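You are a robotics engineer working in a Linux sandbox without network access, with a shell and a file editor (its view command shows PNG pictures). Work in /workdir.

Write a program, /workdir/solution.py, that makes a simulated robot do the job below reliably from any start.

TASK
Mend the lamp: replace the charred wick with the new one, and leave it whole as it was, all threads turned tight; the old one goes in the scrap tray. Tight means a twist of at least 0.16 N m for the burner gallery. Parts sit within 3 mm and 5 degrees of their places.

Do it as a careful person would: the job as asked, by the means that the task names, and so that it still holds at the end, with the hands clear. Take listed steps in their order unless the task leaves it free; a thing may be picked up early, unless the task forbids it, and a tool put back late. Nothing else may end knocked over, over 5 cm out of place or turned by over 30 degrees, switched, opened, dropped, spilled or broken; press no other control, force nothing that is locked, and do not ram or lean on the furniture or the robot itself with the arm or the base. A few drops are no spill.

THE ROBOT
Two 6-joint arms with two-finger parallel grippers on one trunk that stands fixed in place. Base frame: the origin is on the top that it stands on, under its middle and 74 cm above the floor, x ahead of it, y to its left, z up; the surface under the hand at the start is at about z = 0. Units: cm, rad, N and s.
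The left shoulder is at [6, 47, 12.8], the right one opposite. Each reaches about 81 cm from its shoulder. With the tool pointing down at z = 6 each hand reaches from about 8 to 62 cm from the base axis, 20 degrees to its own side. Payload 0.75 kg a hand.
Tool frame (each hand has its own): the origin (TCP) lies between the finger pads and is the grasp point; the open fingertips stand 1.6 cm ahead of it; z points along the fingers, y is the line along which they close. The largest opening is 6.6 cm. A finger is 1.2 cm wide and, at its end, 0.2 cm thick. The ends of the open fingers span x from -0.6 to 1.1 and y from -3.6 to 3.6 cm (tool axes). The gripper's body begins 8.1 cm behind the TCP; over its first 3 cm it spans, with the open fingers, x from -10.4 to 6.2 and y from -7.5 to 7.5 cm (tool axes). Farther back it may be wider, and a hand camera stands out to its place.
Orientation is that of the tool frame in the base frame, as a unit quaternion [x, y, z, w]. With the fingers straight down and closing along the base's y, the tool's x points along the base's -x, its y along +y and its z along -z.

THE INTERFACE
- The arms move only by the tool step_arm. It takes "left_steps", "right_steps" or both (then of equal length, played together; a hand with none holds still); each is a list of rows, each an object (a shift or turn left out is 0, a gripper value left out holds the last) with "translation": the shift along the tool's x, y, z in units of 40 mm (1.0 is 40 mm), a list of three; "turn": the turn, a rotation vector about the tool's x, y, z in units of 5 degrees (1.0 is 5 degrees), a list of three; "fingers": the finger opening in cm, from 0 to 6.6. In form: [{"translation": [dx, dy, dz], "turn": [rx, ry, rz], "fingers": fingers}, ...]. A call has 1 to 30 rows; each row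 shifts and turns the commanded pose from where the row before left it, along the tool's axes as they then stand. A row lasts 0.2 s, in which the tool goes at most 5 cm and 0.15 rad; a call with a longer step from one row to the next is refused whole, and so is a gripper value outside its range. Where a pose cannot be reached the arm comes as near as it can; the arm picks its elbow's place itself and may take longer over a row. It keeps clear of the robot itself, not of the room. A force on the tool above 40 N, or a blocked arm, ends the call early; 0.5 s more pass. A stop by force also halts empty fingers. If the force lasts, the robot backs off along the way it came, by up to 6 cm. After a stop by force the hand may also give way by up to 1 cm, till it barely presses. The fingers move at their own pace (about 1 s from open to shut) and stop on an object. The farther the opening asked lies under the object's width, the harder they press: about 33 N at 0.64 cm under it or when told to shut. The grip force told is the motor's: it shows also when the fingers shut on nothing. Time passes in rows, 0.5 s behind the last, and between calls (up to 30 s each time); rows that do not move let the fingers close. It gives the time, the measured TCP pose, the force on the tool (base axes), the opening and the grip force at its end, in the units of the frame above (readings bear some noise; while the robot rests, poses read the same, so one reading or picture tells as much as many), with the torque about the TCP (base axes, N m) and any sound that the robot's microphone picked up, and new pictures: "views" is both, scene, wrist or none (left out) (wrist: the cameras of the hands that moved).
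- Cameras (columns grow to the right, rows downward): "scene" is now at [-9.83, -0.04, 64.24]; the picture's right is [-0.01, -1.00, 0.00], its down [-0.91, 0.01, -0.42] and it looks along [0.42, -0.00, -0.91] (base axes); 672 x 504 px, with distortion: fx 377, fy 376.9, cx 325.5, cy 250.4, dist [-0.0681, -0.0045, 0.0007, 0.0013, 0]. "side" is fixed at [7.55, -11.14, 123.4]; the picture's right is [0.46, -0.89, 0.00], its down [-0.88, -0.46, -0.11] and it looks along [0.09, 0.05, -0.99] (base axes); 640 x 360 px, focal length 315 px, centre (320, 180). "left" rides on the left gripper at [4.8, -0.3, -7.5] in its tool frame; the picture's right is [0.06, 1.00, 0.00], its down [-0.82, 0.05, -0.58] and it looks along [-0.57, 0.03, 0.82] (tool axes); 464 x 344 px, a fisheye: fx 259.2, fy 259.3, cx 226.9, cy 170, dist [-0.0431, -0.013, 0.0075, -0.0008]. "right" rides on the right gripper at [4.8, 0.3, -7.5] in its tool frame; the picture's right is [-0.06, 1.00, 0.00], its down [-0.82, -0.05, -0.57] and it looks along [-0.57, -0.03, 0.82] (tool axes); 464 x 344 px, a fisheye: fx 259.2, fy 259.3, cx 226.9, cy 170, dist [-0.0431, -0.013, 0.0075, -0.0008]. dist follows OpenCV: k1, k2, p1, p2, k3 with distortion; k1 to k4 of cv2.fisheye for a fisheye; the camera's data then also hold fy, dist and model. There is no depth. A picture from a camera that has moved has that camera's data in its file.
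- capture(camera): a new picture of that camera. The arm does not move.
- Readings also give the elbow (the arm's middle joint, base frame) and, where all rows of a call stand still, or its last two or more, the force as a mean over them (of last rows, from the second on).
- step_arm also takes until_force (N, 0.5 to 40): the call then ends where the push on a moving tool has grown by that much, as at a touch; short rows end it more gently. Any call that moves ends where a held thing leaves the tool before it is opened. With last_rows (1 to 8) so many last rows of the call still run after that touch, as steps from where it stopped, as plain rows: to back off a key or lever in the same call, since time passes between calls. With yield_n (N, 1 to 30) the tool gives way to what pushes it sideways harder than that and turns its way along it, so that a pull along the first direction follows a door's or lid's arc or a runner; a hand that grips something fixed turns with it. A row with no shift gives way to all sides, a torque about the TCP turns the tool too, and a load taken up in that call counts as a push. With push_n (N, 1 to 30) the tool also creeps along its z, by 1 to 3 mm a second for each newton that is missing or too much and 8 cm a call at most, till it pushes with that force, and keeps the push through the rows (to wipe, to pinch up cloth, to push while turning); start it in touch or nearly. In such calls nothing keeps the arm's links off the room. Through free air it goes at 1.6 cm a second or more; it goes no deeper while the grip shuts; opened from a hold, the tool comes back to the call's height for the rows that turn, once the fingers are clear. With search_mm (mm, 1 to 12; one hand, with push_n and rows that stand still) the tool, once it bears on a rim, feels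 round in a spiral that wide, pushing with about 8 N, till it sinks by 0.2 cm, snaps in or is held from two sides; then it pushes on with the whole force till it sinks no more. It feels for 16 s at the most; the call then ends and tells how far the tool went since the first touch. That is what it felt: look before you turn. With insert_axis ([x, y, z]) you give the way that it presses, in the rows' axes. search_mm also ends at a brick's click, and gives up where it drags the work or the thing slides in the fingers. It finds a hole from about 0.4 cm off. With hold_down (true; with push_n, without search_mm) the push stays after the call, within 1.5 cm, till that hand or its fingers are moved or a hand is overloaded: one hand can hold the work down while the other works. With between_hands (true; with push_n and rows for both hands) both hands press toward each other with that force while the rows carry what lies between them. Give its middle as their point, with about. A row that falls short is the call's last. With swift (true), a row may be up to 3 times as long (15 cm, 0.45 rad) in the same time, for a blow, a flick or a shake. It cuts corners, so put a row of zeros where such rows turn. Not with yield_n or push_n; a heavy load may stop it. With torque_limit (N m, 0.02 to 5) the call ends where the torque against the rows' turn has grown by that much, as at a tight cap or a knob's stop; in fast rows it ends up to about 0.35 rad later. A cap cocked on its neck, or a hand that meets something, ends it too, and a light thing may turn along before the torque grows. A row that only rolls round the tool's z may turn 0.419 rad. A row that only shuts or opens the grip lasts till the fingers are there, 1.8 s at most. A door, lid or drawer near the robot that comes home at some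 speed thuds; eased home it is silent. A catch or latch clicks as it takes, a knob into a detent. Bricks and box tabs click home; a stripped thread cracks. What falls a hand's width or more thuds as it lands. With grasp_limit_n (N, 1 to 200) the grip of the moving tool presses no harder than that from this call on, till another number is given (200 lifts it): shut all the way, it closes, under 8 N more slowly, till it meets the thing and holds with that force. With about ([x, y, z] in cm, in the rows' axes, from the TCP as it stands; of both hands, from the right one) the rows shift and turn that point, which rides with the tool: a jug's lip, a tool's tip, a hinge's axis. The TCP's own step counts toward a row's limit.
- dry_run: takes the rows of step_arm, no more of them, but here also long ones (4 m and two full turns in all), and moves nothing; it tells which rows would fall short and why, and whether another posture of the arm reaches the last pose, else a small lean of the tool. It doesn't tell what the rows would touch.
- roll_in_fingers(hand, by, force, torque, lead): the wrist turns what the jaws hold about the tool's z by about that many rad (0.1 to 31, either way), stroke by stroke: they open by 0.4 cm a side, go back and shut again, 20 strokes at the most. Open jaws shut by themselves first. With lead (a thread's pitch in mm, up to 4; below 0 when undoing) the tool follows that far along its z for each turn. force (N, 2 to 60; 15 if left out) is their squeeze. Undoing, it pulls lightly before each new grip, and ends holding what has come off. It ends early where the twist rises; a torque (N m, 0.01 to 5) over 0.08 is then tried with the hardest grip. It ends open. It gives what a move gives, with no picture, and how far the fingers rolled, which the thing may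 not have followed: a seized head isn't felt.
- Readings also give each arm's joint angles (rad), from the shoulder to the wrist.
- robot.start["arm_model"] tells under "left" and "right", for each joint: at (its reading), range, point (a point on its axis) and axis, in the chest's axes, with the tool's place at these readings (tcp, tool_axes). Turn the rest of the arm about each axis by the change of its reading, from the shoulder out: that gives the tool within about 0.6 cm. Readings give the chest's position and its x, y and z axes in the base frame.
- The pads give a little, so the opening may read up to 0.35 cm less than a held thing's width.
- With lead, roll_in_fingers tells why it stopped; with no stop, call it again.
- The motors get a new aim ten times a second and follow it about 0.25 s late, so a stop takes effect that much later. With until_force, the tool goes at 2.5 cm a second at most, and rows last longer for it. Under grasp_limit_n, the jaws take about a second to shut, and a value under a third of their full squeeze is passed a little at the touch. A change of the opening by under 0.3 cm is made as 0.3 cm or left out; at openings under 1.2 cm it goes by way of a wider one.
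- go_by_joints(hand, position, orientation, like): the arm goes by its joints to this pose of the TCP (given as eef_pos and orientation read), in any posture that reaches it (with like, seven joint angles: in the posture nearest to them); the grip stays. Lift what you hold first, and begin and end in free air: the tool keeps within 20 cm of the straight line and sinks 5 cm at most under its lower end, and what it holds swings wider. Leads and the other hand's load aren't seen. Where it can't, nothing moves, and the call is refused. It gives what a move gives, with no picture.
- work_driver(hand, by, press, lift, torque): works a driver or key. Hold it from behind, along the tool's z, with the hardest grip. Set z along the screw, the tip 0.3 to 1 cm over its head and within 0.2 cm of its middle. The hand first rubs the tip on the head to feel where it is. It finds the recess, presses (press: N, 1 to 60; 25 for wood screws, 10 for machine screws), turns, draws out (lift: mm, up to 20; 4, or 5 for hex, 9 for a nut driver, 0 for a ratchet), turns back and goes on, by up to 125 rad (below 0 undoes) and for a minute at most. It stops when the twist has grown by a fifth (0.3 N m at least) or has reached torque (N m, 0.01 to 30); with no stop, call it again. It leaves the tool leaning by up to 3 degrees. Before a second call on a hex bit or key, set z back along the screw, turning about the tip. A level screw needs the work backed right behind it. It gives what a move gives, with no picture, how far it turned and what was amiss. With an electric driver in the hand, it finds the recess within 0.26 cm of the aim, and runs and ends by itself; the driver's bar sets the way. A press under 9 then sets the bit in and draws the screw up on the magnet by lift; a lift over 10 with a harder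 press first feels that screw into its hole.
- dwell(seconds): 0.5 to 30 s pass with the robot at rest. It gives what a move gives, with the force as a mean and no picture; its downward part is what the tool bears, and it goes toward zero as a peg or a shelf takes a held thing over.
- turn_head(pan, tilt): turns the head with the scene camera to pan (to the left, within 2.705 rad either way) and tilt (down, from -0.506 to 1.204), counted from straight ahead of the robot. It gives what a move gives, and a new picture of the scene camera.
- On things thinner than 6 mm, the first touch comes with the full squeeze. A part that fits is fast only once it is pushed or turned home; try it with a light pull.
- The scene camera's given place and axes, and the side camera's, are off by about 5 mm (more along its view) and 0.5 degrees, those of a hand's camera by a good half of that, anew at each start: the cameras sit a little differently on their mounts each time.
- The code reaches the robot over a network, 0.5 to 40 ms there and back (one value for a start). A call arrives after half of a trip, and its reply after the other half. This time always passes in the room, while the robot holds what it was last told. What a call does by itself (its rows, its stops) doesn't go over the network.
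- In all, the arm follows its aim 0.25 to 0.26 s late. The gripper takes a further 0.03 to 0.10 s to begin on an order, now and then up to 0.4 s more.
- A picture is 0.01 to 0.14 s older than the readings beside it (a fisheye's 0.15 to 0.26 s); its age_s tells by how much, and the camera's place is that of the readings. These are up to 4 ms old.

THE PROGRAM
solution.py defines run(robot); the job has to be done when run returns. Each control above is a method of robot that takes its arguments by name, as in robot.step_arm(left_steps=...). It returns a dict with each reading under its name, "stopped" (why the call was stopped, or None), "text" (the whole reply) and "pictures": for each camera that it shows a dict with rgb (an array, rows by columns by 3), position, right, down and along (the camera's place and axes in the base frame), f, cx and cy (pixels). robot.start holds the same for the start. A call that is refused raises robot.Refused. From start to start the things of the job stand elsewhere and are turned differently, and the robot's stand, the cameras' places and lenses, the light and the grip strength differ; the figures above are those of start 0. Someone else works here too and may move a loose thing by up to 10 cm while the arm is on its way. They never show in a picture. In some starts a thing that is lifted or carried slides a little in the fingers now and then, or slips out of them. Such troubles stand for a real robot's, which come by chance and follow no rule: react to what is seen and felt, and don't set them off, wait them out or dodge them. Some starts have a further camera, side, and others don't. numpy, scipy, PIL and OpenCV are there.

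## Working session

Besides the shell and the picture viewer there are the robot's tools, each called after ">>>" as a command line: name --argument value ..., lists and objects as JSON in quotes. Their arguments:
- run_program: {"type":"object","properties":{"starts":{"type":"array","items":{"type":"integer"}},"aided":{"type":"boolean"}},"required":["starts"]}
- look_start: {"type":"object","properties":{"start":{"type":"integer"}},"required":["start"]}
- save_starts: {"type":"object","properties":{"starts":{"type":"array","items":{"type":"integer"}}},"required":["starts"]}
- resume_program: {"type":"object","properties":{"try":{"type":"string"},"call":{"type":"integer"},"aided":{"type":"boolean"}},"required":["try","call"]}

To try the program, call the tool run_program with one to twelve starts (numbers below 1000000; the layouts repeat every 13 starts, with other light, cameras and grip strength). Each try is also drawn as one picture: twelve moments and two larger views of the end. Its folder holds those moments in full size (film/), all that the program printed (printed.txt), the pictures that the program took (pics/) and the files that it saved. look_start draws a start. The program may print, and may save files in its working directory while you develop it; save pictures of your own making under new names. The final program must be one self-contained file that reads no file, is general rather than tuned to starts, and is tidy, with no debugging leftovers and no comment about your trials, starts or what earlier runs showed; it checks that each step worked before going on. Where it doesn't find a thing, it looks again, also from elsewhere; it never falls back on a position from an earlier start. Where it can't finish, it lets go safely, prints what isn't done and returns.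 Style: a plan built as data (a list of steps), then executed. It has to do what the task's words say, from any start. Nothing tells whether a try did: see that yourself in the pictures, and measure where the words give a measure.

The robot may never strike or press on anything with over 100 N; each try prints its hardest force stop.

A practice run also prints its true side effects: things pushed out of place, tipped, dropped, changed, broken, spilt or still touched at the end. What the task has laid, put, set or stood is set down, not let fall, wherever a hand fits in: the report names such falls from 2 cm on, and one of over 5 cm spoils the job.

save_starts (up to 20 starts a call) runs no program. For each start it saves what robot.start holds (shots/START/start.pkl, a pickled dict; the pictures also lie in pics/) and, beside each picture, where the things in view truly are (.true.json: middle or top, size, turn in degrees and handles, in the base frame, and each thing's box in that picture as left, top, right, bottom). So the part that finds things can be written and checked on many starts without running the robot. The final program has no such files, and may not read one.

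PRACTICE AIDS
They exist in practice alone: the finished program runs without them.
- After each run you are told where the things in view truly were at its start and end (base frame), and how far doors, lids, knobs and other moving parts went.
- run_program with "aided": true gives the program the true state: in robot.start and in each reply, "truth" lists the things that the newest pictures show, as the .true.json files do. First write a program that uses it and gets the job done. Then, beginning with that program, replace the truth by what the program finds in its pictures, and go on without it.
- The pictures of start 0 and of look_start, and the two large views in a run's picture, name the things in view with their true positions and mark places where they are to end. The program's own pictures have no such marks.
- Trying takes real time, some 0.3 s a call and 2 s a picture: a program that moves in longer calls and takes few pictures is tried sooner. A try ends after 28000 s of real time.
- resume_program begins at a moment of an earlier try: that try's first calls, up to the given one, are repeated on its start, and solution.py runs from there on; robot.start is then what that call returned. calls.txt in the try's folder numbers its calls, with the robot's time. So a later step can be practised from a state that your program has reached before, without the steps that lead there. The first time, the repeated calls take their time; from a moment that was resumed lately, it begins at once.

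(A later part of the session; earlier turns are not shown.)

>>> run_program --starts '[159,160,161,162,163,164,165,166,167,168,169,170]' --aided false

```text
start 159: the program ran to its end; ended at 1473 s after 887 calls; force stops 0; side effects: none; picture: runs/082_start159/film.png
truly, at the start (base frame, cm): lamp base middle [19.1, -0.7, 7.0], turned -73.0 degrees; new wick middle [1.4, -8.6, 1.8], turned -101.0 degrees; lamp chimney middle [19.1, -0.7, 17.9], turned -73.0 degrees; lamp shade middle [19.1, -0.7, 17.3], turned -73.0 degrees; flame spreader middle [19.1, -0.7, 13.9], turned -73.0 degrees; scrap top [12.9, -20.6, 0.4], turned -107.0 degrees; leaflet middle [39.9, -39.5, 13.3], turned -87.0 degrees; scrap tray middle [12.9, -20.6, 1.1], turned -107.0 degrees; wooden holder middle [13.3, 26.4, 0.8], turned -114.0 degrees
truly, at the end (base frame, cm): lamp base middle [19.2, -1.2, 7.0], turned -74.0 degrees; new wick middle [19.2, -1.2, 12.2], turned -124.0 degrees; lamp chimney middle [19.2, -1.1, 17.9], turned -73.0 degrees; lamp shade middle [19.1, -1.2, 17.3], turned -73.0 degrees; burner gallery middle [19.2, -1.2, 11.2], turned -129.0 degrees; flame spreader middle [19.2, -1.2, 13.9], turned -73.0 degrees; charred wick middle [13.1, -20.2, 2.2], turned -69.0 degrees; scrap top [12.9, -20.6, 0.4], turned -107.0 degrees; leaflet middle [39.9, -39.5, 13.3], turned -87.0 degrees; wooden holder middle [13.3, 26.4, 0.8], turned -114.0 degrees
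find the things
gauge the right arm
gauge the left arm
take the shade off
take the chimney off
hold the lamp's foot
pull the flame spreader out
unscrew the burner gallery
put the burner gallery aside
put the charred wick in the scrap tray
fit the new wick
  it sits 0.4 mm and 0.7 degrees off its place
put the burner gallery on
  it sits 1.0 mm and 1.3 degrees off its place
screw the burner gallery tight
  the twist is 0.32 N m; it sits 0.9 mm and 0.3 degrees off its place
press the flame spreader in
  it sits 1.4 mm and 0.2 degrees off its place
let go of the lamp's foot
put the chimney on
  it sits 0.8 mm and 0.1 degrees off its place
put the shade on
  it sits 0.3 mm and 0.2 degrees off its place
see that the charred wick is still in the tray
stand clear
The lamp is mended.

start 160: the program ran to its end; ended at 1823 s after 1125 calls; force stops 1, the hardest at 46 N; side effects: none; picture: runs/082_start160/film.png
truly, at the start (base frame, cm): lamp base middle [17.7, 0.9, 7.0], turned -81.0 degrees; new wick middle [2.1, -14.4, 1.8], turned -80.0 degrees; lamp chimney middle [17.7, 0.9, 17.9], turned -81.0 degrees; lamp shade middle [17.7, 0.9, 17.3], turned -81.0 degrees; burner gallery middle [17.7, 0.9, 11.2], turned -81.0 degrees; flame spreader middle [17.7, 0.9, 13.9], turned -81.0 degrees; scrap top [21.6, -20.9, 0.4], turned -111.0 degrees; leaflet middle [43.4, -36.0, 13.3], turned -90.0 degrees; scrap tray middle [21.6, -20.9, 1.1], turned -111.0 degrees
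truly, at the end (base frame, cm): lamp base middle [19.4, 1.4, 7.0], turned -70.0 degrees; new wick middle [19.3, 1.5, 12.2], turned -89.0 degrees; lamp chimney middle [19.3, 1.4, 17.9], turned -110.0 degrees; lamp shade middle [19.3, 1.7, 17.3], turned -93.0 degrees; burner gallery middle [19.4, 1.4, 11.2], turned -120.0 degrees; flame spreader middle [19.4, 1.4, 13.9], turned -64.0 degrees; charred wick middle [22.0, -20.5, 2.2], turned -97.0 degrees; scrap top [21.6, -20.9, 0.4], turned -111.0 degrees; leaflet middle [43.4, -36.0, 13.3], turned -90.0 degrees; scrap tray middle [21.6, -20.9, 1.1], turned -111.0 degrees
find the things
gauge the right arm
gauge the left arm
take the shade off
take the chimney off
hold the lamp's foot
pull the flame spreader out
unscrew the burner gallery
put the burner gallery aside
put the charred wick in the scrap tray
fit the new wick
  it sits 0.9 mm and 0.6 degrees off its place
put the burner gallery on
  it sits 0.2 mm and 0.5 degrees off its place
screw the burner gallery tight
  the twist is 0.31 N m; it sits 0.4 mm and 0.5 degrees off its place
press the flame spreader in
  it sits 1.2 mm and 0.7 degrees off its place
let go of the lamp's foot
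put the chimney on
  it sits 0.8 mm and 0.2 degrees off its place
put the shade on
  the right arm was stopped: stopped in row 8 (right hand): the held thing left the tool; the commanded pose is now the measured one
  it sits 2.0 mm and 0.6 degrees off its place
  the right arm was stopped: stopped in row 3 (right hand): the force on the tool passed its limit at 46 N (the readings are from after the stop); the commanded pose is now the measured one
  it sits 1.2 mm and 0.4 degrees off its place
see that the charred wick is still in the tray
stand clear
The lamp is mended.

start 161: the program ran to its end; ended at 1546 s after 918 calls; force stops 0; side effects: none; picture: runs/082_start161/film.png
truly, at the start (base frame, cm): lamp base middle [16.0, 3.3, 7.0], turned -95.0 degrees; new wick middle [0.8, -15.4, 1.8], turned -84.0 degrees; lamp chimney middle [16.0, 3.3, 17.9], turned -95.0 degrees; lamp shade middle [16.0, 3.3, 17.3], turned -95.0 degrees; burner gallery middle [16.0, 3.3, 11.2], turned -95.0 degrees; flame spreader middle [16.0, 3.3, 13.9], turned -95.0 degrees; scrap top [14.1, -19.5, 0.4], turned -61.0 degrees; scrap tray middle [14.1, -19.5, 1.1], turned -61.0 degrees; leaflet middle [39.4, -35.1, 13.3], turned -103.0 degrees; wooden holder middle [16.4, 31.2, 0.8], turned -94.0 degrees
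truly, at the end (base frame, cm): lamp base middle [16.1, 2.7, 7.0], turned -95.0 degrees; new wick middle [16.1, 2.7, 12.2], turned -144.0 degrees; lamp chimney middle [16.1, 2.7, 17.9], turned -95.0 degrees; lamp shade middle [16.2, 2.8, 17.3], turned -91.0 degrees; burner gallery middle [16.1, 2.7, 11.2], turned -138.0 degrees; flame spreader middle [16.1, 2.7, 13.9], turned -115.0 degrees; charred wick middle [14.2, -19.4, 2.2], turned -100.0 degrees; scrap top [14.1, -19.5, 0.4], turned -61.0 degrees; leaflet middle [39.4, -35.1, 13.3], turned -103.0 degrees; wooden holder middle [16.4, 31.2, 0.8], turned -94.0 degrees
find the things
gauge the right arm
gauge the left arm
take the shade off
take the chimney off
hold the lamp's foot
pull the flame spreader out
unscrew the burner gallery
put the burner gallery aside
put the charred wick in the scrap tray
fit the new wick
  it sits 0.7 mm and 0.5 degrees off its place
put the burner gallery on
  it sits 0.3 mm and 0.7 degrees off its place
screw the burner gallery tight
  the twist is 0.33 N m; it sits 0.6 mm and 0.2 degrees off its place
press the flame spreader in
  it sits 1.1 mm and 0.2 degrees off its place
let go of the lamp's foot
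put the chimney on
  it sits 1.1 mm and 0.3 degrees off its place
put the shade on
  it sits 1.2 mm and 0.0 degrees off its place
see that the charred wick is still in the tray
stand clear
The lamp is mended.

start 162: the program ran to its end; ended at 125 s after 74 calls; force stops 0; side effects: none; picture: runs/082_start162/film.png
truly, at the start (base frame, cm): lamp base middle [16.2, -2.9, 7.0], turned -82.0 degrees; new wick middle [-3.1, -12.8, 1.8], turned -106.0 degrees; lamp chimney middle [16.2, -2.9, 17.9], turned -82.0 degrees; lamp shade middle [16.2, -2.9, 17.3], turned -82.0 degrees; burner gallery middle [16.2, -2.9, 11.2], turned -82.0 degrees; flame spreader middle [16.2, -2.9, 13.9], turned -82.0 degrees; scrap top [12.3, -20.6, 0.4], turned -91.0 degrees; leaflet middle [40.1, -37.0, 13.3], turned -71.0 degrees; scrap tray middle [12.3, -20.6, 1.1], turned -91.0 degrees; wooden holder middle [12.5, 26.7, 0.8], turned -71.0 degrees
truly, at the end (base frame, cm): lamp base middle [16.2, -2.9, 7.0], turned -82.0 degrees; new wick middle [-3.1, -12.8, 1.8], turned -106.0 degrees; lamp chimney middle [16.2, -2.9, 17.9], turned -82.0 degrees; lamp shade middle [16.2, -2.9, 17.3], turned -82.0 degrees; burner gallery middle [16.2, -2.9, 11.2], turned -82.0 degrees; flame spreader middle [16.2, -2.9, 13.9], turned -82.0 degrees; scrap top [12.3, -20.6, 0.4], turned -91.0 degrees; leaflet middle [40.1, -37.0, 13.3], turned -71.0 degrees; wooden holder middle [12.5, 26.7, 0.8], turned -71.0 degrees
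find the things
  the lamp, the scrap tray, the leaflet and the new wick are not all found
  the lamp, the scrap tray, the leaflet and the new wick are not all found
  the lamp, the scrap tray, the leaflet and the new wick are not all found
  the lamp, the scrap tray, the leaflet and the new wick are not all found
  the lamp, the scrap tray, the leaflet and the new wick are not all found
  the lamp, the scrap tray, the leaflet and the new wick are not all found
put down what is in the hand
let go of the lamp's foot
stand clear
NOT DONE: find the things; gauge the right arm; gauge the left arm; take the shade off; take the chimney off; hold the lamp's foot; pull the flame spreader out; unscrew the burner gallery; put the burner gallery aside; put the charred wick in the scrap tray; fit the new wick; put the burner gallery on; screw the burner gallery tight; press the flame spreader in; let go of the lamp's foot; put the chimney on; put the shade on; see that the charred wick is still in the tray; stand clear

start 163: the program ran to its end; ended at 1583 s after 967 calls; force stops 0; side effects: none; picture: runs/082_start163/film.png
truly, at the start (base frame, cm): lamp base middle [16.2, -9.6, 7.0], turned -75.0 degrees; new wick middle [-3.7, -19.5, 1.8], turned -102.0 degrees; lamp chimney middle [16.2, -9.6, 17.9], turned -75.0 degrees; lamp shade middle [16.2, -9.6, 17.3], turned -75.0 degrees; burner gallery middle [16.2, -9.6, 11.2], turned -75.0 degrees; flame spreader middle [16.2, -9.6, 13.9], turned -75.0 degrees; scrap top [12.9, -30.7, 0.4], turned -102.0 degrees; leaflet middle [47.0, -36.1, 13.3], turned -81.0 degrees; scrap tray middle [12.9, -30.7, 1.1], turned -102.0 degrees
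truly, at the end (base frame, cm): lamp base middle [16.3, -10.2, 7.0], turned -74.0 degrees; new wick middle [16.4, -10.1, 12.2], turned -137.0 degrees; lamp chimney middle [16.3, -10.2, 17.9], turned -75.0 degrees; lamp shade middle [16.4, -10.0, 17.3], turned -74.0 degrees; burner gallery middle [16.3, -10.2, 11.2], turned -80.0 degrees; flame spreader middle [16.3, -10.2, 13.9], turned -74.0 degrees; charred wick middle [13.3, -30.6, 2.2], turned -80.0 degrees; scrap top [12.9, -30.7, 0.4], turned -102.0 degrees; leaflet middle [47.0, -36.1, 13.3], turned -81.0 degrees; scrap tray middle [12.9, -30.7, 1.1], turned -102.0 degrees
find the things
gauge the right arm
gauge the left arm
take the shade off
take the chimney off
hold the lamp's foot
pull the flame spreader out
unscrew the burner gallery
put the burner gallery aside
put the charred wick in the scrap tray
fit the new wick
  it sits 0.9 mm and 0.2 degrees off its place
put the burner gallery on
  it sits 0.3 mm and 0.3 degrees off its place
screw the burner gallery tight
  the twist is 0.30 N m; it sits 0.4 mm and 0.4 degrees off its place
press the flame spreader in
  it sits 0.6 mm and 0.5 degrees off its place
let go of the lamp's foot
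put the chimney on
  it sits 0.7 mm and 0.1 degrees off its place
put the shade on
  it sits 2.0 mm and 0.7 degrees off its place
  it sits 1.3 mm and 0.4 degrees off its place
see that the charred wick is still in the tray
stand clear
The lamp is mended.

start 164: the program ran to its end; ended at 1514 s after 899 calls; force stops 0; side effects: none; picture: runs/082_start164/film.png
truly, at the start (base frame, cm): lamp base middle [17.4, 2.5, 7.0], turned -109.0 degrees; new wick middle [-2.7, -14.2, 1.8], turned -124.0 degrees; lamp chimney middle [17.4, 2.5, 17.9], turned -109.0 degrees; lamp shade middle [17.4, 2.5, 17.3], turned -109.0 degrees; burner gallery middle [17.4, 2.5, 11.2], turned -109.0 degrees; flame spreader middle [17.4, 2.5, 13.9], turned -109.0 degrees; scrap top [19.4, -19.3, 0.4], turned -76.0 degrees; scrap tray middle [19.4, -19.3, 1.1], turned -76.0 degrees; leaflet middle [40.7, -38.4, 13.3], turned -96.0 degrees; wooden holder middle [-3.2, 15.0, 0.8], turned -65.0 degrees
truly, at the end (base frame, cm): lamp base middle [17.5, 2.1, 7.0], turned -112.0 degrees; new wick middle [17.5, 2.2, 12.2], turned -152.0 degrees; lamp chimney middle [17.5, 2.1, 17.9], turned -114.0 degrees; lamp shade middle [17.6, 2.1, 17.3], turned -111.0 degrees; burner gallery middle [17.5, 2.1, 11.2], turned -144.0 degrees; flame spreader middle [17.5, 2.1, 13.9], turned -111.0 degrees; charred wick middle [19.8, -19.0, 2.2], turned -119.0 degrees; scrap top [19.5, -19.3, 0.4], turned -76.0 degrees; leaflet middle [40.7, -38.4, 13.3], turned -96.0 degrees
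find the things
gauge the right arm
gauge the left arm
take the shade off
take the chimney off
hold the lamp's foot
pull the flame spreader out
unscrew the burner gallery
put the burner gallery aside
put the charred wick in the scrap tray
fit the new wick
  it sits 0.5 mm and 0.6 degrees off its place
put the burner gallery on
  it sits 0.4 mm and 0.5 degrees off its place
screw the burner gallery tight
  the twist is 0.30 N m; it sits 0.4 mm and 0.5 degrees off its place
press the flame spreader in
  it sits 1.0 mm and 0.5 degrees off its place
let go of the lamp's foot
put the chimney on
  it sits 0.8 mm and 0.3 degrees off its place
put the shade on
  it sits 1.2 mm and 0.5 degrees off its place
see that the charred wick is still in the tray
stand clear
The lamp is mended.

start 165: the program ran to its end; ended at 1547 s after 936 calls; force stops 0; side effects: none; picture: runs/082_start165/film.png
truly, at the start (base frame, cm): lamp base middle [18.7, -0.7, 7.0], turned -67.0 degrees; new wick middle [-0.5, -9.8, 1.8], turned -117.0 degrees; lamp chimney middle [18.7, -0.7, 17.9], turned -67.0 degrees; lamp shade middle [18.7, -0.7, 17.3], turned -67.0 degrees; burner gallery middle [18.7, -0.7, 11.2], turned -67.0 degrees; flame spreader middle [18.7, -0.7, 13.9], turned -67.0 degrees; scrap top [12.5, -23.3, 0.4], turned -81.0 degrees; leaflet middle [40.4, -39.0, 13.3], turned -80.0 degrees; scrap tray middle [12.5, -23.3, 1.1], turned -81.0 degrees
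truly, at the end (base frame, cm): lamp base middle [18.8, -0.6, 7.0], turned -67.0 degrees; new wick middle [18.8, -0.7, 12.2], turned -122.0 degrees; lamp chimney middle [18.8, -0.5, 17.9], turned -68.0 degrees; lamp shade middle [18.7, -0.5, 17.3], turned -68.0 degrees; burner gallery middle [18.8, -0.6, 11.2], turned -89.0 degrees; flame spreader middle [18.8, -0.6, 13.9], turned -68.0 degrees; charred wick middle [12.7, -23.2, 2.2], turned -68.0 degrees; scrap top [12.5, -23.3, 0.4], turned -81.0 degrees; leaflet middle [40.4, -39.0, 13.3], turned -80.0 degrees
find the things
gauge the right arm
gauge the left arm
take the shade off
take the chimney off
hold the lamp's foot
pull the flame spreader out
unscrew the burner gallery
put the burner gallery aside
put the charred wick in the scrap tray
fit the new wick
  it sits 0.6 mm and 0.6 degrees off its place
put the burner gallery on
  it sits 0.4 mm and 0.5 degrees off its place
screw the burner gallery tight
  the twist is 0.31 N m; it sits 0.7 mm and 0.3 degrees off its place
press the flame spreader in
  it sits 0.6 mm and 0.7 degrees off its place
let go of the lamp's foot
put the chimney on
  it sits 0.9 mm and 0.2 degrees off its place
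put the shade on
  it sits 0.5 mm and 0.3 degrees off its place
see that the charred wick is still in the tray
stand clear
The lamp is mended.

start 166: the program ran to its end; ended at 1511 s after 896 calls; force stops 0; side effects: none; picture: runs/082_start166/film.png
truly, at the start (base frame, cm): lamp base middle [14.4, -5.5, 7.0], turned -89.0 degrees; new wick middle [-7.4, -9.3, 1.8], turned -106.0 degrees; lamp chimney middle [14.4, -5.5, 17.9], turned -89.0 degrees; lamp shade middle [14.4, -5.5, 17.3], turned -89.0 degrees; flame spreader middle [14.4, -5.5, 13.9], turned -89.0 degrees; scrap top [10.9, -26.6, 0.4], turned -98.0 degrees; leaflet middle [37.4, -34.9, 13.3], turned -94.0 degrees; scrap tray middle [10.9, -26.6, 1.1], turned -98.0 degrees
truly, at the end (base frame, cm): lamp base middle [14.4, -5.5, 7.0], turned -89.0 degrees; new wick middle [14.4, -5.6, 12.2], turned -116.0 degrees; lamp chimney middle [14.4, -5.5, 17.9], turned -89.0 degrees; lamp shade middle [14.4, -5.5, 17.3], turned -90.0 degrees; burner gallery middle [14.4, -5.5, 11.2], turned -114.0 degrees; flame spreader middle [14.4, -5.5, 13.9], turned -69.0 degrees; charred wick middle [11.1, -26.3, 2.2], turned -92.0 degrees; scrap top [10.9, -26.6, 0.4], turned -98.0 degrees; leaflet middle [37.4, -34.9, 13.3], turned -94.0 degrees; scrap tray middle [10.9, -26.6, 1.1], turned -98.0 degrees
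find the things
gauge the right arm
gauge the left arm
take the shade off
take the chimney off
hold the lamp's foot
pull the flame spreader out
unscrew the burner gallery
put the burner gallery aside
put the charred wick in the scrap tray
fit the new wick
  it sits 0.9 mm and 0.4 degrees off its place
put the burner gallery on
  it sits 0.4 mm and 0.5 degrees off its place
screw the burner gallery tight
  the twist is 0.31 N m; it sits 2.0 mm and 0.9 degrees off its place
press the flame spreader in
  it sits 1.5 mm and 1.0 degrees off its place
let go of the lamp's foot
put the chimney on
  it sits 0.6 mm and 0.2 degrees off its place
put the shade on
  it sits 0.5 mm and 0.5 degrees off its place
see that the charred wick is still in the tray
stand clear
The lamp is mended.

start 167: the program ran to its end; ended at 1530 s after 928 calls; force stops 0; side effects: none; picture: runs/082_start167/film.png
truly, at the start (base frame, cm): lamp base middle [16.4, -13.2, 7.0], turned -89.0 degrees; new wick middle [6.1, -25.1, 1.8], turned -91.0 degrees; lamp chimney middle [16.4, -13.2, 17.9], turned -89.0 degrees; lamp shade middle [16.4, -13.2, 17.3], turned -89.0 degrees; burner gallery middle [16.4, -13.2, 11.2], turned -89.0 degrees; flame spreader middle [16.4, -13.2, 13.9], turned -89.0 degrees; scrap top [19.0, -31.1, 0.4], turned -99.0 degrees; leaflet middle [43.7, -38.0, 13.3], turned -94.0 degrees; scrap tray middle [19.0, -31.1, 1.1], turned -99.0 degrees
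truly, at the end (base frame, cm): lamp base middle [16.5, -13.1, 7.0], turned -88.0 degrees; new wick middle [16.5, -13.2, 12.2], turned -107.0 degrees; lamp chimney middle [16.5, -13.1, 17.9], turned -89.0 degrees; lamp shade middle [16.5, -13.0, 17.3], turned -89.0 degrees; burner gallery middle [16.5, -13.1, 11.2], turned -115.0 degrees; flame spreader middle [16.5, -13.1, 13.9], turned -97.0 degrees; charred wick middle [19.1, -30.9, 2.2], turned -110.0 degrees; scrap top [19.0, -31.1, 0.4], turned -99.0 degrees; leaflet middle [43.7, -38.0, 13.3], turned -94.0 degrees; scrap tray middle [19.0, -31.1, 1.1], turned -99.0 degrees
find the things
gauge the right arm
gauge the left arm
take the shade off
take the chimney off
hold the lamp's foot
pull the flame spreader out
unscrew the burner gallery
put the burner gallery aside
put the charred wick in the scrap tray
fit the new wick
  it sits 0.6 mm and 0.5 degrees off its place
put the burner gallery on
  it sits 0.3 mm and 0.5 degrees off its place
screw the burner gallery tight
  the twist is 0.35 N m; it sits 0.7 mm and 0.2 degrees off its place
press the flame spreader in
  it sits 0.6 mm and 0.8 degrees off its place
let go of the lamp's foot
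put the chimney on
  it sits 1.1 mm and 0.4 degrees off its place
put the shade on
  it sits 1.3 mm and 0.6 degrees off its place
see that the charred wick is still in the tray
stand clear
The lamp is mended.

start 168: the program ran to its end; ended at 1529 s after 902 calls; force stops 0; side effects: none; picture: runs/082_start168/film.png
truly, at the start (base frame, cm): lamp base middle [18.4, 1.1, 7.0], turned -67.0 degrees; new wick middle [0.6, -18.5, 1.8], turned -81.0 degrees; lamp chimney middle [18.4, 1.1, 17.9], turned -67.0 degrees; lamp shade middle [18.4, 1.1, 17.3], turned -67.0 degrees; flame spreader middle [18.4, 1.1, 13.9], turned -67.0 degrees; scrap top [15.1, -20.6, 0.4], turned -64.0 degrees; leaflet middle [37.5, -37.7, 13.3], turned -97.0 degrees; scrap tray middle [15.1, -20.6, 1.1], turned -64.0 degrees
truly, at the end (base frame, cm): lamp base middle [18.4, 1.0, 7.0], turned -67.0 degrees; new wick middle [18.5, 1.1, 12.2], turned -66.0 degrees; lamp chimney middle [18.4, 1.1, 17.9], turned -66.0 degrees; lamp shade middle [18.5, 1.1, 17.3], turned -68.0 degrees; burner gallery middle [18.4, 1.0, 11.2], turned -93.0 degrees; flame spreader middle [18.4, 1.0, 13.9], turned -69.0 degrees; charred wick middle [15.4, -20.8, 2.2], turned -73.0 degrees; scrap top [15.1, -20.6, 0.4], turned -64.0 degrees; leaflet middle [37.5, -37.7, 13.3], turned -97.0 degrees
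find the things
gauge the right arm
gauge the left arm
take the shade off
take the chimney off
hold the lamp's foot
pull the flame spreader out
unscrew the burner gallery
put the burner gallery aside
put the charred wick in the scrap tray
fit the new wick
  it sits 0.6 mm and 0.1 degrees off its place
put the burner gallery on
  it sits 0.4 mm and 0.3 degrees off its place
screw the burner gallery tight
  the twist is 0.30 N m; it sits 0.2 mm and 0.5 degrees off its place
press the flame spreader in
  it sits 1.4 mm and 0.2 degrees off its place
let go of the lamp's foot
put the chimney on
  it sits 0.5 mm and 0.1 degrees off its place
put the shade on
  it sits 1.4 mm and 0.6 degrees off its place
see that the charred wick is still in the tray
stand clear
The lamp is mended.

start 169: the program ran to its end; ended at 1456 s after 865 calls; force stops 0; side effects: none; picture: runs/082_start169/film.png
truly, at the start (base frame, cm): lamp base middle [17.8, -1.2, 7.0], turned -109.0 degrees; new wick middle [1.2, -15.1, 1.8], turned -102.0 degrees; lamp chimney middle [17.8, -1.2, 17.9], turned -109.0 degrees; lamp shade middle [17.8, -1.2, 17.3], turned -109.0 degrees; burner gallery middle [17.8, -1.2, 11.2], turned -109.0 degrees; flame spreader middle [17.8, -1.2, 13.9], turned -109.0 degrees; scrap top [10.9, -23.5, 0.4], turned -89.0 degrees; leaflet middle [38.3, -39.1, 13.3], turned -102.0 degrees; scrap tray middle [10.9, -23.5, 1.1], turned -89.0 degrees
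truly, at the end (base frame, cm): lamp base middle [17.7, -1.1, 7.0], turned -109.0 degrees; new wick middle [17.7, -1.1, 12.2], turned -166.0 degrees; lamp chimney middle [17.7, -1.0, 17.9], turned -110.0 degrees; lamp shade middle [17.6, -1.0, 17.3], turned -109.0 degrees; burner gallery middle [17.7, -1.1, 11.2], turned -154.0 degrees; flame spreader middle [17.7, -1.1, 13.9], turned -114.0 degrees; charred wick middle [11.2, -23.1, 2.2], turned -105.0 degrees; scrap top [10.9, -23.5, 0.4], turned -89.0 degrees; leaflet middle [38.3, -39.1, 13.3], turned -102.0 degrees
find the things
gauge the right arm
gauge the left arm
take the shade off
take the chimney off
hold the lamp's foot
pull the flame spreader out
unscrew the burner gallery
put the burner gallery aside
put the charred wick in the scrap tray
fit the new wick
  it sits 0.6 mm and 0.7 degrees off its place
put the burner gallery on
  it sits 0.4 mm and 0.8 degrees off its place
screw the burner gallery tight
  the twist is 0.31 N m; it sits 1.0 mm and 0.4 degrees off its place
press the flame spreader in
  it sits 1.3 mm and 0.5 degrees off its place
let go of the lamp's foot
put the chimney on
  it sits 0.7 mm and 0.2 degrees off its place
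put the shade on
  it sits 1.1 mm and 0.4 degrees off its place
see that the charred wick is still in the tray
stand clear
The lamp is mended.

start 170: the program ran to its end; ended at 1475 s after 875 calls; force stops 0; side effects: none; picture: runs/082_start170/film.png
truly, at the start (base frame, cm): lamp base middle [17.1, -6.9, 7.0], turned -99.0 degrees; new wick middle [-2.1, -18.0, 1.8], turned -76.0 degrees; lamp chimney middle [17.1, -6.9, 17.9], turned -99.0 degrees; lamp shade middle [17.1, -6.9, 17.3], turned -99.0 degrees; burner gallery middle [17.1, -6.9, 11.2], turned -99.0 degrees; flame spreader middle [17.1, -6.9, 13.9], turned -99.0 degrees; scrap top [21.6, -27.3, 0.4], turned -114.0 degrees; leaflet middle [45.0, -33.7, 13.3], turned -78.0 degrees; scrap tray middle [21.6, -27.3, 1.1], turned -114.0 degrees
truly, at the end (base frame, cm): lamp base middle [17.1, -6.9, 7.0], turned -99.0 degrees; new wick middle [17.1, -6.9, 12.2], turned -107.0 degrees; lamp chimney middle [17.1, -6.9, 17.9], turned -98.0 degrees; lamp shade middle [16.9, -6.9, 17.3], turned -98.0 degrees; burner gallery middle [17.1, -6.9, 11.2], turned -123.0 degrees; flame spreader middle [17.1, -6.9, 13.9], turned -164.0 degrees; charred wick middle [21.9, -27.2, 2.2], turned -128.0 degrees; scrap top [21.6, -27.3, 0.4], turned -114.0 degrees; leaflet middle [45.0, -33.7, 13.3], turned -78.0 degrees; scrap tray middle [21.6, -27.3, 1.1], turned -114.0 degrees
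find the things
gauge the right arm
gauge the left arm
take the shade off
take the chimney off
hold the lamp's foot
pull the flame spreader out
unscrew the burner gallery
put the burner gallery aside
put the charred wick in the scrap tray
fit the new wick
  it sits 0.3 mm and 0.5 degrees off its place
put the burner gallery on
  it sits 0.3 mm and 0.6 degrees off its place
screw the burner gallery tight
  the twist is 0.30 N m; it sits 0.4 mm and 0.2 degrees off its place
press the flame spreader in
  it sits 0.7 mm and 1.1 degrees off its place
let go of the lamp's foot
put the chimney on
  it sits 0.6 mm and 0.1 degrees off its place
put the shade on
  it sits 1.1 mm and 0.4 degrees off its place
see that the charred wick is still in the tray
stand clear
The lamp is mended.
```

```bash
cd /workdir; ls runs/082_start162 runs/082_start162/pics; cat runs/082_start162/calls.txt | head -80; grep -n "not all found" -B70 -A25 src/f_job.py src/e_room.py | cut -c1-160 | head -220
```

```text
runs/082_start162:
calls.txt
film
film.png
pics
printed.txt
solution.py

runs/082_start162/pics:
000_left.json
000_left.png
000_right.json
000_right.png
000_scene.json
000_scene.png
000_side.json
000_side.png
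012_scene.json
012_scene.png
013_side.json
013_side.png
016_scene.json
016_scene.png
027_scene.json
027_scene.png
028_side.json
028_side.png
031_scene.json
031_scene.png
042_scene.json
042_scene.png
043_side.json
043_side.png
046_scene.json
046_scene.png
057_scene.json
057_scene.png
058_side.json
058_side.png
061_scene.json
061_scene.png
072_scene.json
072_scene.png
073_side.json
073_side.png
076_scene.json
076_scene.png
087_scene.json
087_scene.png
088_side.json
088_side.png
091_scene.json
091_scene.png
1 5.7 s go_by_joints
2 6.4 s step_arm
3 7.3 s step_arm
4 9.9 s step_arm
5 10.6 s go_by_joints
6 11.3 s step_arm
7 12.2 s step_arm
8 17.5 s step_arm
9 17.5 s capture
10 20.4 s capture
11 23.9 s step_arm
12 23.9 s capture
13 30.5 s go_by_joints
14 31.2 s step_arm
15 32.2 s step_arm
16 33.3 s step_arm
17 34.0 s go_by_joints
18 34.7 s step_arm
19 35.6 s step_arm
20 36.8 s step_arm
21 36.8 s capture
22 39.7 s capture
23 43.2 s step_arm
24 43.2 s capture
25 49.8 s go_by_joints
26 50.5 s step_arm
27 51.5 s step_arm
28 52.6 s step_arm
29 53.3 s go_by_joints
30 54.0 s step_arm
31 54.9 s step_arm
32 56.1 s step_arm
33 56.1 s capture
34 59.1 s capture
35 62.6 s step_arm
36 62.6 s capture
37 69.0 s go_by_joints
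38 69.7 s step_arm
39 70.7 s step_arm
40 71.8 s step_arm
41 72.5 s go_by_joints
42 73.2 s step_arm
43 74.1 s step_arm
44 75.2 s step_arm
45 75.2 s capture
46 78.0 s capture
47 81.5 s step_arm
48 81.5 s capture
49 88.1 s go_by_joints
50 88.8 s step_arm
51 89.7 s step_arm
52 90.8 s step_arm
53 91.5 s go_by_joints
54 92.2 s step_arm
55 93.2 s step_arm
56 94.3 s step_arm
57 94.3 s capture
58 97.2 s capture
59 100.8 s step_arm
60 100.8 s capture
61 107.2 s go_by_joints
62 107.9 s step_arm
63 108.8 s step_arm
64 109.9 s step_arm
65 110.7 s go_by_joints
66 111.4 s step_arm
67 112.3 s step_arm
68 113.4 s step_arm
69 113.4 s capture
70 116.3 s capture
71 119.8 s step_arm
72 119.8 s capture
73 123.5 s step_arm
74 124.7 s step_arm
src/f_job.py-517-            over, seat = arm.pose(), self.seat_of(part).foot
src/f_job.py-518-            clear = part is not GALLERY or arm.feel_down(*self.hand_for(seat + onto + flat(nudge)), -1.0, -1.4) > -1.4
src/f_job.py-519-            if clear and arm.feel_down(*self.hand_for(seat + aside + flat(nudge)), -0.5, 1.5) > -0.5:
src/f_job.py-520-                return self.note(part)
src/f_job.py-521-            arm.move(*over, pace=0.5, learn=False)
src/f_job.py-522-        raise Trouble(f'the {part.name} catches on its way down')
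src/f_job.py-523-
src/f_job.py-524-    def snap_home(self):
src/f_job.py-525-        """Press the gripped spreader down till its catch is heard."""
src/f_job.py-526-        arm = self.right
src/f_job.py-527-        arm.heard, (place, frame) = '', arm.pose()
src/f_job.py-528-        for force in range(8, 38, 2):
src/f_job.py-529-            arm.press(arm.pose()[0] * UP + flat(place), frame, -force * UP)
src/f_job.py-530-            if arm.heard or arm.force[2] > 34:
src/f_job.py-531-                break
src/f_job.py-532-        if not arm.heard:
src/f_job.py-533-            raise Trouble('the flame spreader does not snap home')
src/f_job.py-534-
src/f_job.py-535-    def misfit(self, part):
src/f_job.py-536-        """How far (a vector) and by how many degrees a part on the lamp sits off its place."""
src/f_job.py-537-        arm = self.right
src/f_job.py-538-        for view in [None] * (part is not SHADE) + LAMP_VIEWS[:1] + LAMP_VIEWS[:1:-1]:
src/f_job.py-539-            picture = self.view_lamp(arm, self.lamp.foot, *view) if view else arm.look()
src/f_job.py-540-            if picture is None:
src/f_job.py-541-                continue
src/f_job.py-542-            lamp = self.see_lamp(arm, picture)
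src/f_job.py-543-            if part is SHADE:
src/f_job.py-544-                cover = [(each.shape, lamp.moved(each.home * lamp.axis)) for each in (SHADE, GALLERY)]
src/f_job.py-545-                self.lamp = fit_shape(picture, BASE, lamp, cover, 6, (1, 1, 0.05), 0.2).upright(13.5)
src/f_job.py-546-                seen = fit_shape(picture, part.shape, self.seat_of(part), [(BASE, self.lamp)], 8, (1, 1, 0.05), 3)
src/f_job.py-547-            else:
src/f_job.py-548-                seen = self.see_part(part, picture)
src/f_job.py-549-            if seen and seen.share > 0.55:
src/f_job.py-550-                return part.middle(seen) - part.middle(self.seat_of(part)), seen.tilt()
src/f_job.py-551-        raise Trouble(f'the {part.name} is not seen on the lamp')
src/f_job.py-552-
src/f_job.py-553-    def stroke(self, sense):
src/f_job.py-554-        """Take the gallery with the wrist rolled right back; gives a function that turns it to an angle."""
src/f_job.py-555-        arm = self.right
src/f_job.py-556-        self.steady_lamp()
src/f_job.py-557-        for _ in range(2):
src/f_job.py-558-            before, frame = self.lamp, tool_frame(arm.chain.heading(self.lamp.foot), 0, -sense * STROKE)
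src/f_job.py-559-            self.travel(arm, self.seat_of(GALLERY).at(GALLERY.grip + STAND_OFF), frame)
src/f_job.py-560-            self.see_lamp(arm, arm.look())
src/f_job.py-561-            if norm(self.lamp.foot - before.foot) < 1.5:
src/f_job.py-562-                break
src/f_job.py-563-        self.grip(GALLERY, self.seat_of(GALLERY), frame)
src/f_job.py-564-        (place, frame), unwound, height = arm.pose(), self.unwound, self.seat_of(GALLERY).foot[2]
src/f_job.py-565-
src/f_job.py-566-        def turn_to(angle):
src/f_job.py-567-            self.unwound = unwound - sense * angle
src/f_job.py-568-            rise = self.seat_of(GALLERY).foot[2] - height
src/f_job.py-569-            arm.follow(arm.line(place + rise * UP, frame @ turn_by(np.radians(sense * angle) * UP), 1.5), learn=False)
src/f_job.py-570-            return sense * arm.torque[2]
src/f_job.py-571-
src/f_job.py-572-        return turn_to
src/f_job.py-573-
src/f_job.py-574-    # ------------------------------------------------------------ the steps
src/f_job.py-575-
src/f_job.py-576-    def survey(self):
src/f_job.py-577-        self.scan(Picture(self.robot.start['pictures']['scene']))
src/f_job.py-578-        for arm in (self.left, self.right):
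src/f_job.py-579-            arm.swing(arm.q)
src/f_job.py-580-            arm.jaws(OPEN)
src/f_job.py-581-            self.stand_clear(arm)
src/f_job.py-582-        for picture in self.overviews():
src/f_job.py-583-            self.bench = None
src/f_job.py-584-            self.scan(picture)
src/f_job.py-585-            if self.lamp and self.tray and self.leaflet and NEW_WICK in self.loose:
src/f_job.py-586-                return
src/f_job.py:587:        raise Trouble('the lamp, the scrap tray, the leaflet and the new wick are not all found')
src/f_job.py-588-
src/f_job.py-589-    def calibrate(self, side):
src/f_job.py-590-        """Look at the lamp from several sides to learn how the arm truly stands."""
src/f_job.py-591-        arm, views, landmark = getattr(self, side), [], self.lamp.at(18)
src/f_job.py-592-        for view in LAMP_VIEWS:
src/f_job.py-593-            picture = self.view_lamp(arm, landmark, *view)
src/f_job.py-594-            if picture is None:
src/f_job.py-595-                continue
src/f_job.py-596-            if not views:
src/f_job.py-597-                arm.find_mount(picture)
src/f_job.py-598-                picture = arm.placed(picture)
src/f_job.py-599-            guesses = [Pose(flat(landmark) + rise * UP, UP) for rise in (0, -1.5, 1.5)]
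src/f_job.py-600-            seen = sight(picture, WHOLE_LAMP, guesses, 4 if views else 7, (), 1.0, 6)
src/f_job.py-601-            if seen.share > 0.6:
src/f_job.py-602-                views.append((arm.q, Pose(seen.at(18), seen.axis).into(*arm.pose())))
src/f_job.py-603-                found = arm.calibrate(views, landmark)
src/f_job.py-604-        if len(views) < 3:
src/f_job.py-605-            raise Trouble(f'the {side} camera does not see the lamp')
src/f_job.py-606-        if arm is self.right:
src/f_job.py-607-            self.lamp = Pose(flat(found), UP)
src/f_job.py-608-        self.stand_clear(arm)
src/f_job.py-609-
src/f_job.py-610-    def steady_lamp(self):
src/f_job.py-611-        """Press the open left fingers on the lamp's foot, astride its stem, unless they still press there."""
src/f_job.py-612-        arm = self.left
```

View /workdir/runs/082_start162/film.png

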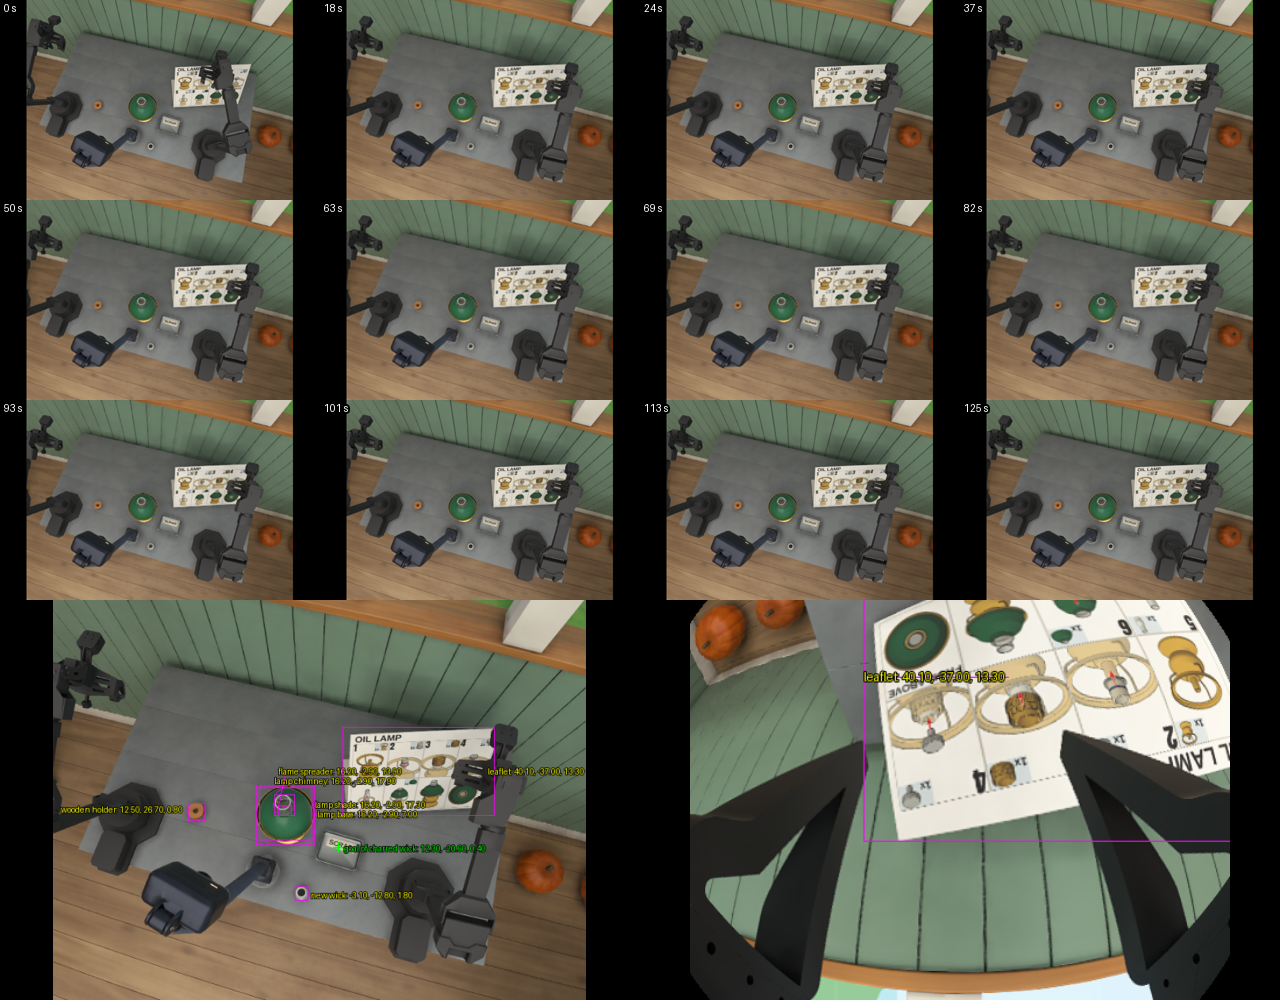

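```bash
cd /workdir; cat src/c_things.py; grep -n "def scan" -A50 src/f_job.py src/e_room.py; grep -n "def overviews" -A28 src/f_job.py src/e_room.py
```

```text
# ---------------------------------------------------------------- the things of the job

BASE = Shape(
    [(0, 0, 'vague'), (6.15, 0), (6.21, 0.45, 'brass'), (2.3, 1.98), (2.4, 2.66), (4.01, 3.59), (4.89, 4.47),
     (5.51, 5.66), (5.52, 6.36), (4.8, 7.96), (4.2, 8.45), (2.84, 8.95), (2.0, 9.2, 'vague'), (2.05, 10.4),
     (0.99, 10.4, 'brass'), (0.97, 13.77, 'gilt'), (0.76, 13.76, 'dark'), (0.76, 10.5), (0, 10.5)],
    [(6.87, 13.03, 'brass'), (7.98, 12.98), (8.24, 14.0), (7.8, 13.23), (6.87, 13.05)])
HOLDER = Shape([(0, 0, 'vague'), (2.6, 0, 'brass'), (2.6, 1.6), (0.75, 1.6, 'plain'), (0, 1.6)])
TRAY_PATTERN = [(-8, 8, -6.5, 6.5, -0.15), (-7, 7, -5.6, 5.6, -0.5), (-5.8, 5.8, -4.4, 4.6, 0.15),
                (-4.5, 4.5, 0.45, 3.55, 1.0), (-3.7, 3.7, 1.3, 2.7, 0.35)]
LEAFLET_SHEET = (42, 30.5, 60)
LEAFLET_PRISM = (22.5, [(-0.8, 0), (14, 27), (16, 27), (19.5, 0)])
TRAY_PRISM = (6.5, [(-5, 0), (-5, 2.2), (5, 2.2), (5, 0)])
TRAY_FLOOR = 0.4


@dataclass(eq=False)
class Part:
    name: str
    shape: Shape
    home: float       # height of its foot on the lamp
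    entry: float      # height of its foot where it first meets the lamp
    grip: float       # height above its foot at which it is taken
    bite: tuple       # the point of the tool that goes there
    width: float      # what the jaws read on it
    squeeze: float    # N
    leans: tuple      # leans of the tool that suit it, best first
    rests: tuple      # tilts at which it may come to rest on the bench
    perches: tuple = ()     # and across the lamp
    slack: float = 0.3      # cm off its seat from which it is seated anew
    drift: float = 0.0      # cm by which the soft wrist carries it outward as it touches down
    fallen: Shape = None    # how it looks from any side, where `shape` leaves too much out

    def held_from(self, pose, frames):
        """Where the tool stands when it holds the part, by the end that is turned to it."""
        height = np.where(frames[..., 2] @ pose.axis < 0.1, self.grip, self.shape.height - self.grip + 0.4)
        return pose.at(height[..., None]) - frames @ self.bite

    def middle(self, pose):
        return pose.at(self.shape.height / 2)


SHADE = Part('shade', Shape(
    [(7.47, 0, 'green'), (7.27, 1.79), (6.67, 2.95), (5.76, 4.6), (4.2, 5.7), (2.88, 6.57), (2.93, 8.19),
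     (2.71, 8.17, 'white'), (2.72, 6.55, 'plain'), (5.6, 4.6), (7.35, 0)]),
    home=13.2, entry=24.7, grip=7.5, bite=(0.3, 0, 1.0), width=5.85, squeeze=20, leans=(25, 32, 40),
    rests=(0,), perches=(0, 20, 40, 60), slack=0.2, drift=0.12)
CHIMNEY = Part('chimney', Shape(
    [(2.5, 0, 'mirror'), (2.65, 1.4), (2.97, 4.9), (2.58, 6.6), (2.07, 8.75), (2.04, 13.35, 'white'),
     (2.05, 13.5), (1.85, 13.5), (1.86, 13.33)]),
    home=11.2, entry=15.5, grip=11.8, bite=(0.3, 0, 0.5), width=4.0, squeeze=20, leans=(20, 28, 36),
    rests=(0, 96), perches=(0, 20, 40, 60, 80, 100, 120), slack=0.25)
SPREADER = Part('flame spreader', Shape(
    [(0, 0, 'vague'), (0.68, 0), (0.7, 2.2), (1.77, 2.22, 'mirror'), (1.78, 3.1, 'bevel'), (1.64, 3.3, 'mirror'),
     (0, 3.3)]),
    home=12.2, entry=13.8, grip=2.8, bite=(0.35, 0, 0.7), width=3.45, squeeze=200, leans=(15, 22, 30),
    rests=(0, 59, 90, 180), fallen=Shape(
        [(0, 0, 'mirror'), (0.58, 0, 'bevel'), (0.58, 1.6, 'mirror'), (0.9, 1.7), (0.9, 1.9, 'vague'),
         (0.6, 2.1, 'mirror'), (1.7, 2.1, 'bevel'), (1.78, 2.2), (1.78, 3.2, 'mirror'), (1.64, 3.3), (0, 3.3)]))
GALLERY = Part('burner gallery', Shape(
    [(2.1, 0, 'vague'), (2.6, 0, 'brass'), (2.6, 1.7), (2.84, 3.36), (2.53, 1.7), (1.96, 1.7), (1.96, 3.98, 'gilt'),
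     (1.64, 3.98, 'dark'), (1.6, 2.0, 'vague'), (1.6, 1.0), (2.1, 1.0), (2.1, 0)]),
    home=9.2, entry=14.0, grip=2.5, bite=(0, 0, 0), width=5.45, squeeze=200, leans=(0,), rests=(0, 90, 180))
OLD_WICK = Part('charred wick', Shape(
    [(1.15, 0, 'mirror'), (1.93, 0), (1.93, 0.22), (1.51, 0.27, 'brass'), (1.52, 1.91, 'dark'), (1.53, 3.55),
     (1.16, 3.55), (1.15, 0)]),
    home=10.4, entry=13.8, grip=2.8, bite=(0.35, 0, 0.7), width=2.98, squeeze=10, leans=(10, 20), rests=(0, 97, 180))
NEW_WICK = Part('new wick', Shape(
    [(1.16, 0, 'vague'), (1.9, 0), (1.9, 0.2), (1.54, 0.2, 'plain'), (1.55, 1.67, 'blue'), (1.5, 1.87, 'plain'),
     (1.53, 3.55, 'white'), (1.16, 3.55, 'dark'), (1.14, 1.0, 'vague'), (1.16, 0)]),
    home=10.4, entry=13.8, grip=2.8, bite=(0.35, 0, 0.7), width=2.98, squeeze=10, leans=(10, 20, 30),
    rests=(0, 97, 180), fallen=Shape(
        [(1.16, 0, 'mirror'), (1.9, 0), (1.9, 0.2), (1.54, 0.2, 'bevel'), (1.55, 1.67, 'blue'), (1.5, 1.87, 'bevel'),
         (1.53, 3.55, 'white'), (1.16, 3.55, 'dark'), (1.14, 1.0, 'vague'), (1.16, 0)]))
WHOLE_LAMP = BASE.carrying(SHADE.shape, SHADE.home).carrying(CHIMNEY.shape, CHIMNEY.home)

THREAD_PITCH, THREAD_TURNS = 0.2, 3
TIGHT = 0.30          # N m above the running twist; the job asks for 0.16


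src/f_job.py:68:    def scan(self, picture):
src/f_job.py-69-        """Find in a wide picture the things that are not known yet, and follow those that were moved."""
src/f_job.py-70-        def find(shape, known, first_guess, radius, others=()):
src/f_job.py-71-            guess, radius = (known.foot, MOVED_AT_MOST) if known else (first_guess, radius)
src/f_job.py-72-            seen = sight(picture, shape, [Pose(flat(guess), UP)], radius, others, tilt=0.3)
src/f_job.py-73-            place = flat(seen.at(shape.height / 2))
src/f_job.py-74-            return Pose(place, UP) if seen.share > 0.72 and (not known or norm(place - guess) > 2.5) else known
src/f_job.py-75-
src/f_job.py-76-        score, *where = find_sheet(picture, LEAFLET_SHEET, WORK_AREA, 55, range(-150, -29, 6))
src/f_job.py-77-        if score > 0.55 and (not self.leaflet or score > 0.7 and norm(where[0] - self.leaflet[0]) > 2):
src/f_job.py-78-            self.leaflet = where
src/f_job.py-79-        self.lamp = find(self.lamp_shape(), self.lamp, WORK_AREA, 32, self.round_about(self.left))
src/f_job.py-80-        if self.lamp is None:
src/f_job.py-81-            return
src/f_job.py-82-        if self.bench is None:
src/f_job.py-83-            self.bench = find_bench(picture, self.lamp.foot)
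src/f_job.py-84-        self.find_tray(picture)
src/f_job.py-85-        lamp = [(self.lamp_shape(), self.lamp)]
src/f_job.py-86-        self.holder = find(HOLDER, self.holder, self.lamp.foot + [0, 15, 0], 25, lamp)
src/f_job.py-87-        if NEW_WICK not in self.mounted + [self.held]:
src/f_job.py-88-            wick = find(NEW_WICK.shape, self.loose.get(NEW_WICK), WORK_AREA, 42, lamp)
src/f_job.py-89-            if wick:
src/f_job.py-90-                self.note(NEW_WICK, loose=wick)
src/f_job.py-91-
src/f_job.py-92-    def find_tray(self, picture):
src/f_job.py-93-        """Tell whether the tray is seen. Less is asked of the match where the tray stood before."""
src/f_job.py-94-        picture = self.room(self.right, ['tray', 'lamp']).screening(picture, self.bench)
src/f_job.py-95-        centre = self.tray[0] if self.tray else WORK_AREA
src/f_job.py-96-        for radius, least in [(MOVED_AT_MOST, 0.48), (1.5, 0.3)] if self.tray else [(40, 0.45)]:
src/f_job.py-97-            score, *where = find_pattern(picture, TRAY_PATTERN, centre, radius, TRAY_FLOOR, self.bench)
src/f_job.py-98-            if score > least:
src/f_job.py-99-                if picture.fisheye or not self.tray or norm(where[0] - centre) > 2.5:
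src/f_job.py-100-                    self.tray = where
src/f_job.py-101-                return True
src/f_job.py-102-        return False
src/f_job.py-103-
src/f_job.py-104-    def lamp_shape(self):
src/f_job.py-105-        return WHOLE_LAMP if SHADE in self.mounted else BASE
src/f_job.py-106-
src/f_job.py-107-    def round_about(self, arm, but=None):
src/f_job.py-108-        """The (shape, pose) of the parts on the open lamp and in the hand, which hide things in its pictures."""
src/f_job.py-109-        parts = [] if SHADE in self.mounted else self.mounted + [self.held] * (arm is self.right)
src/f_job.py-110-        return [(part.shape, self.pose_of(part)) for part in parts if part not in (None, but)]
src/f_job.py-111-
src/f_job.py-112-    def see_lamp(self, arm, picture):
src/f_job.py-113-        """The lamp in a hand's picture, near where it was or else farther off."""
src/f_job.py-114-        shape, others = self.lamp_shape(), self.round_about(arm)
src/f_job.py-115-        seen = fit_shape(picture, shape, self.lamp, others, 12, tilt=1.5)
src/f_job.py-116-        for radius in (3, MOVED_AT_MOST):
src/f_job.py-117-            if seen.share < 0.65 or seen.count < 80:
src/f_job.py-118-                seen = sight(picture, shape, [self.lamp], radius, others if radius < 5 else [], 0.7, 1.5)
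src/f_job.py:61:    def overviews(self):
src/f_job.py-62-        """New wide pictures, from one place after another."""
src/f_job.py-63-        for camera in self.cameras:
src/f_job.py-64-            yield Picture(self.robot.capture(camera=camera)['pictures'][camera])
src/f_job.py-65-        for pan in self.pans:
src/f_job.py-66-            yield Picture(self.robot.turn_head(pan=pan, tilt=1.15)['pictures']['scene'])
src/f_job.py-67-
src/f_job.py-68-    def scan(self, picture):
src/f_job.py-69-        """Find in a wide picture the things that are not known yet, and follow those that were moved."""
src/f_job.py-70-        def find(shape, known, first_guess, radius, others=()):
src/f_job.py-71-            guess, radius = (known.foot, MOVED_AT_MOST) if known else (first_guess, radius)
src/f_job.py-72-            seen = sight(picture, shape, [Pose(flat(guess), UP)], radius, others, tilt=0.3)
src/f_job.py-73-            place = flat(seen.at(shape.height / 2))
src/f_job.py-74-            return Pose(place, UP) if seen.share > 0.72 and (not known or norm(place - guess) > 2.5) else known
src/f_job.py-75-
src/f_job.py-76-        score, *where = find_sheet(picture, LEAFLET_SHEET, WORK_AREA, 55, range(-150, -29, 6))
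src/f_job.py-77-        if score > 0.55 and (not self.leaflet or score > 0.7 and norm(where[0] - self.leaflet[0]) > 2):
src/f_job.py-78-            self.leaflet = where
src/f_job.py-79-        self.lamp = find(self.lamp_shape(), self.lamp, WORK_AREA, 32, self.round_about(self.left))
src/f_job.py-80-        if self.lamp is None:
src/f_job.py-81-            return
src/f_job.py-82-        if self.bench is None:
src/f_job.py-83-            self.bench = find_bench(picture, self.lamp.foot)
src/f_job.py-84-        self.find_tray(picture)
src/f_job.py-85-        lamp = [(self.lamp_shape(), self.lamp)]
src/f_job.py-86-        self.holder = find(HOLDER, self.holder, self.lamp.foot + [0, 15, 0], 25, lamp)
src/f_job.py-87-        if NEW_WICK not in self.mounted + [self.held]:
src/f_job.py-88-            wick = find(NEW_WICK.shape, self.loose.get(NEW_WICK), WORK_AREA, 42, lamp)
src/f_job.py-89-            if wick:
```

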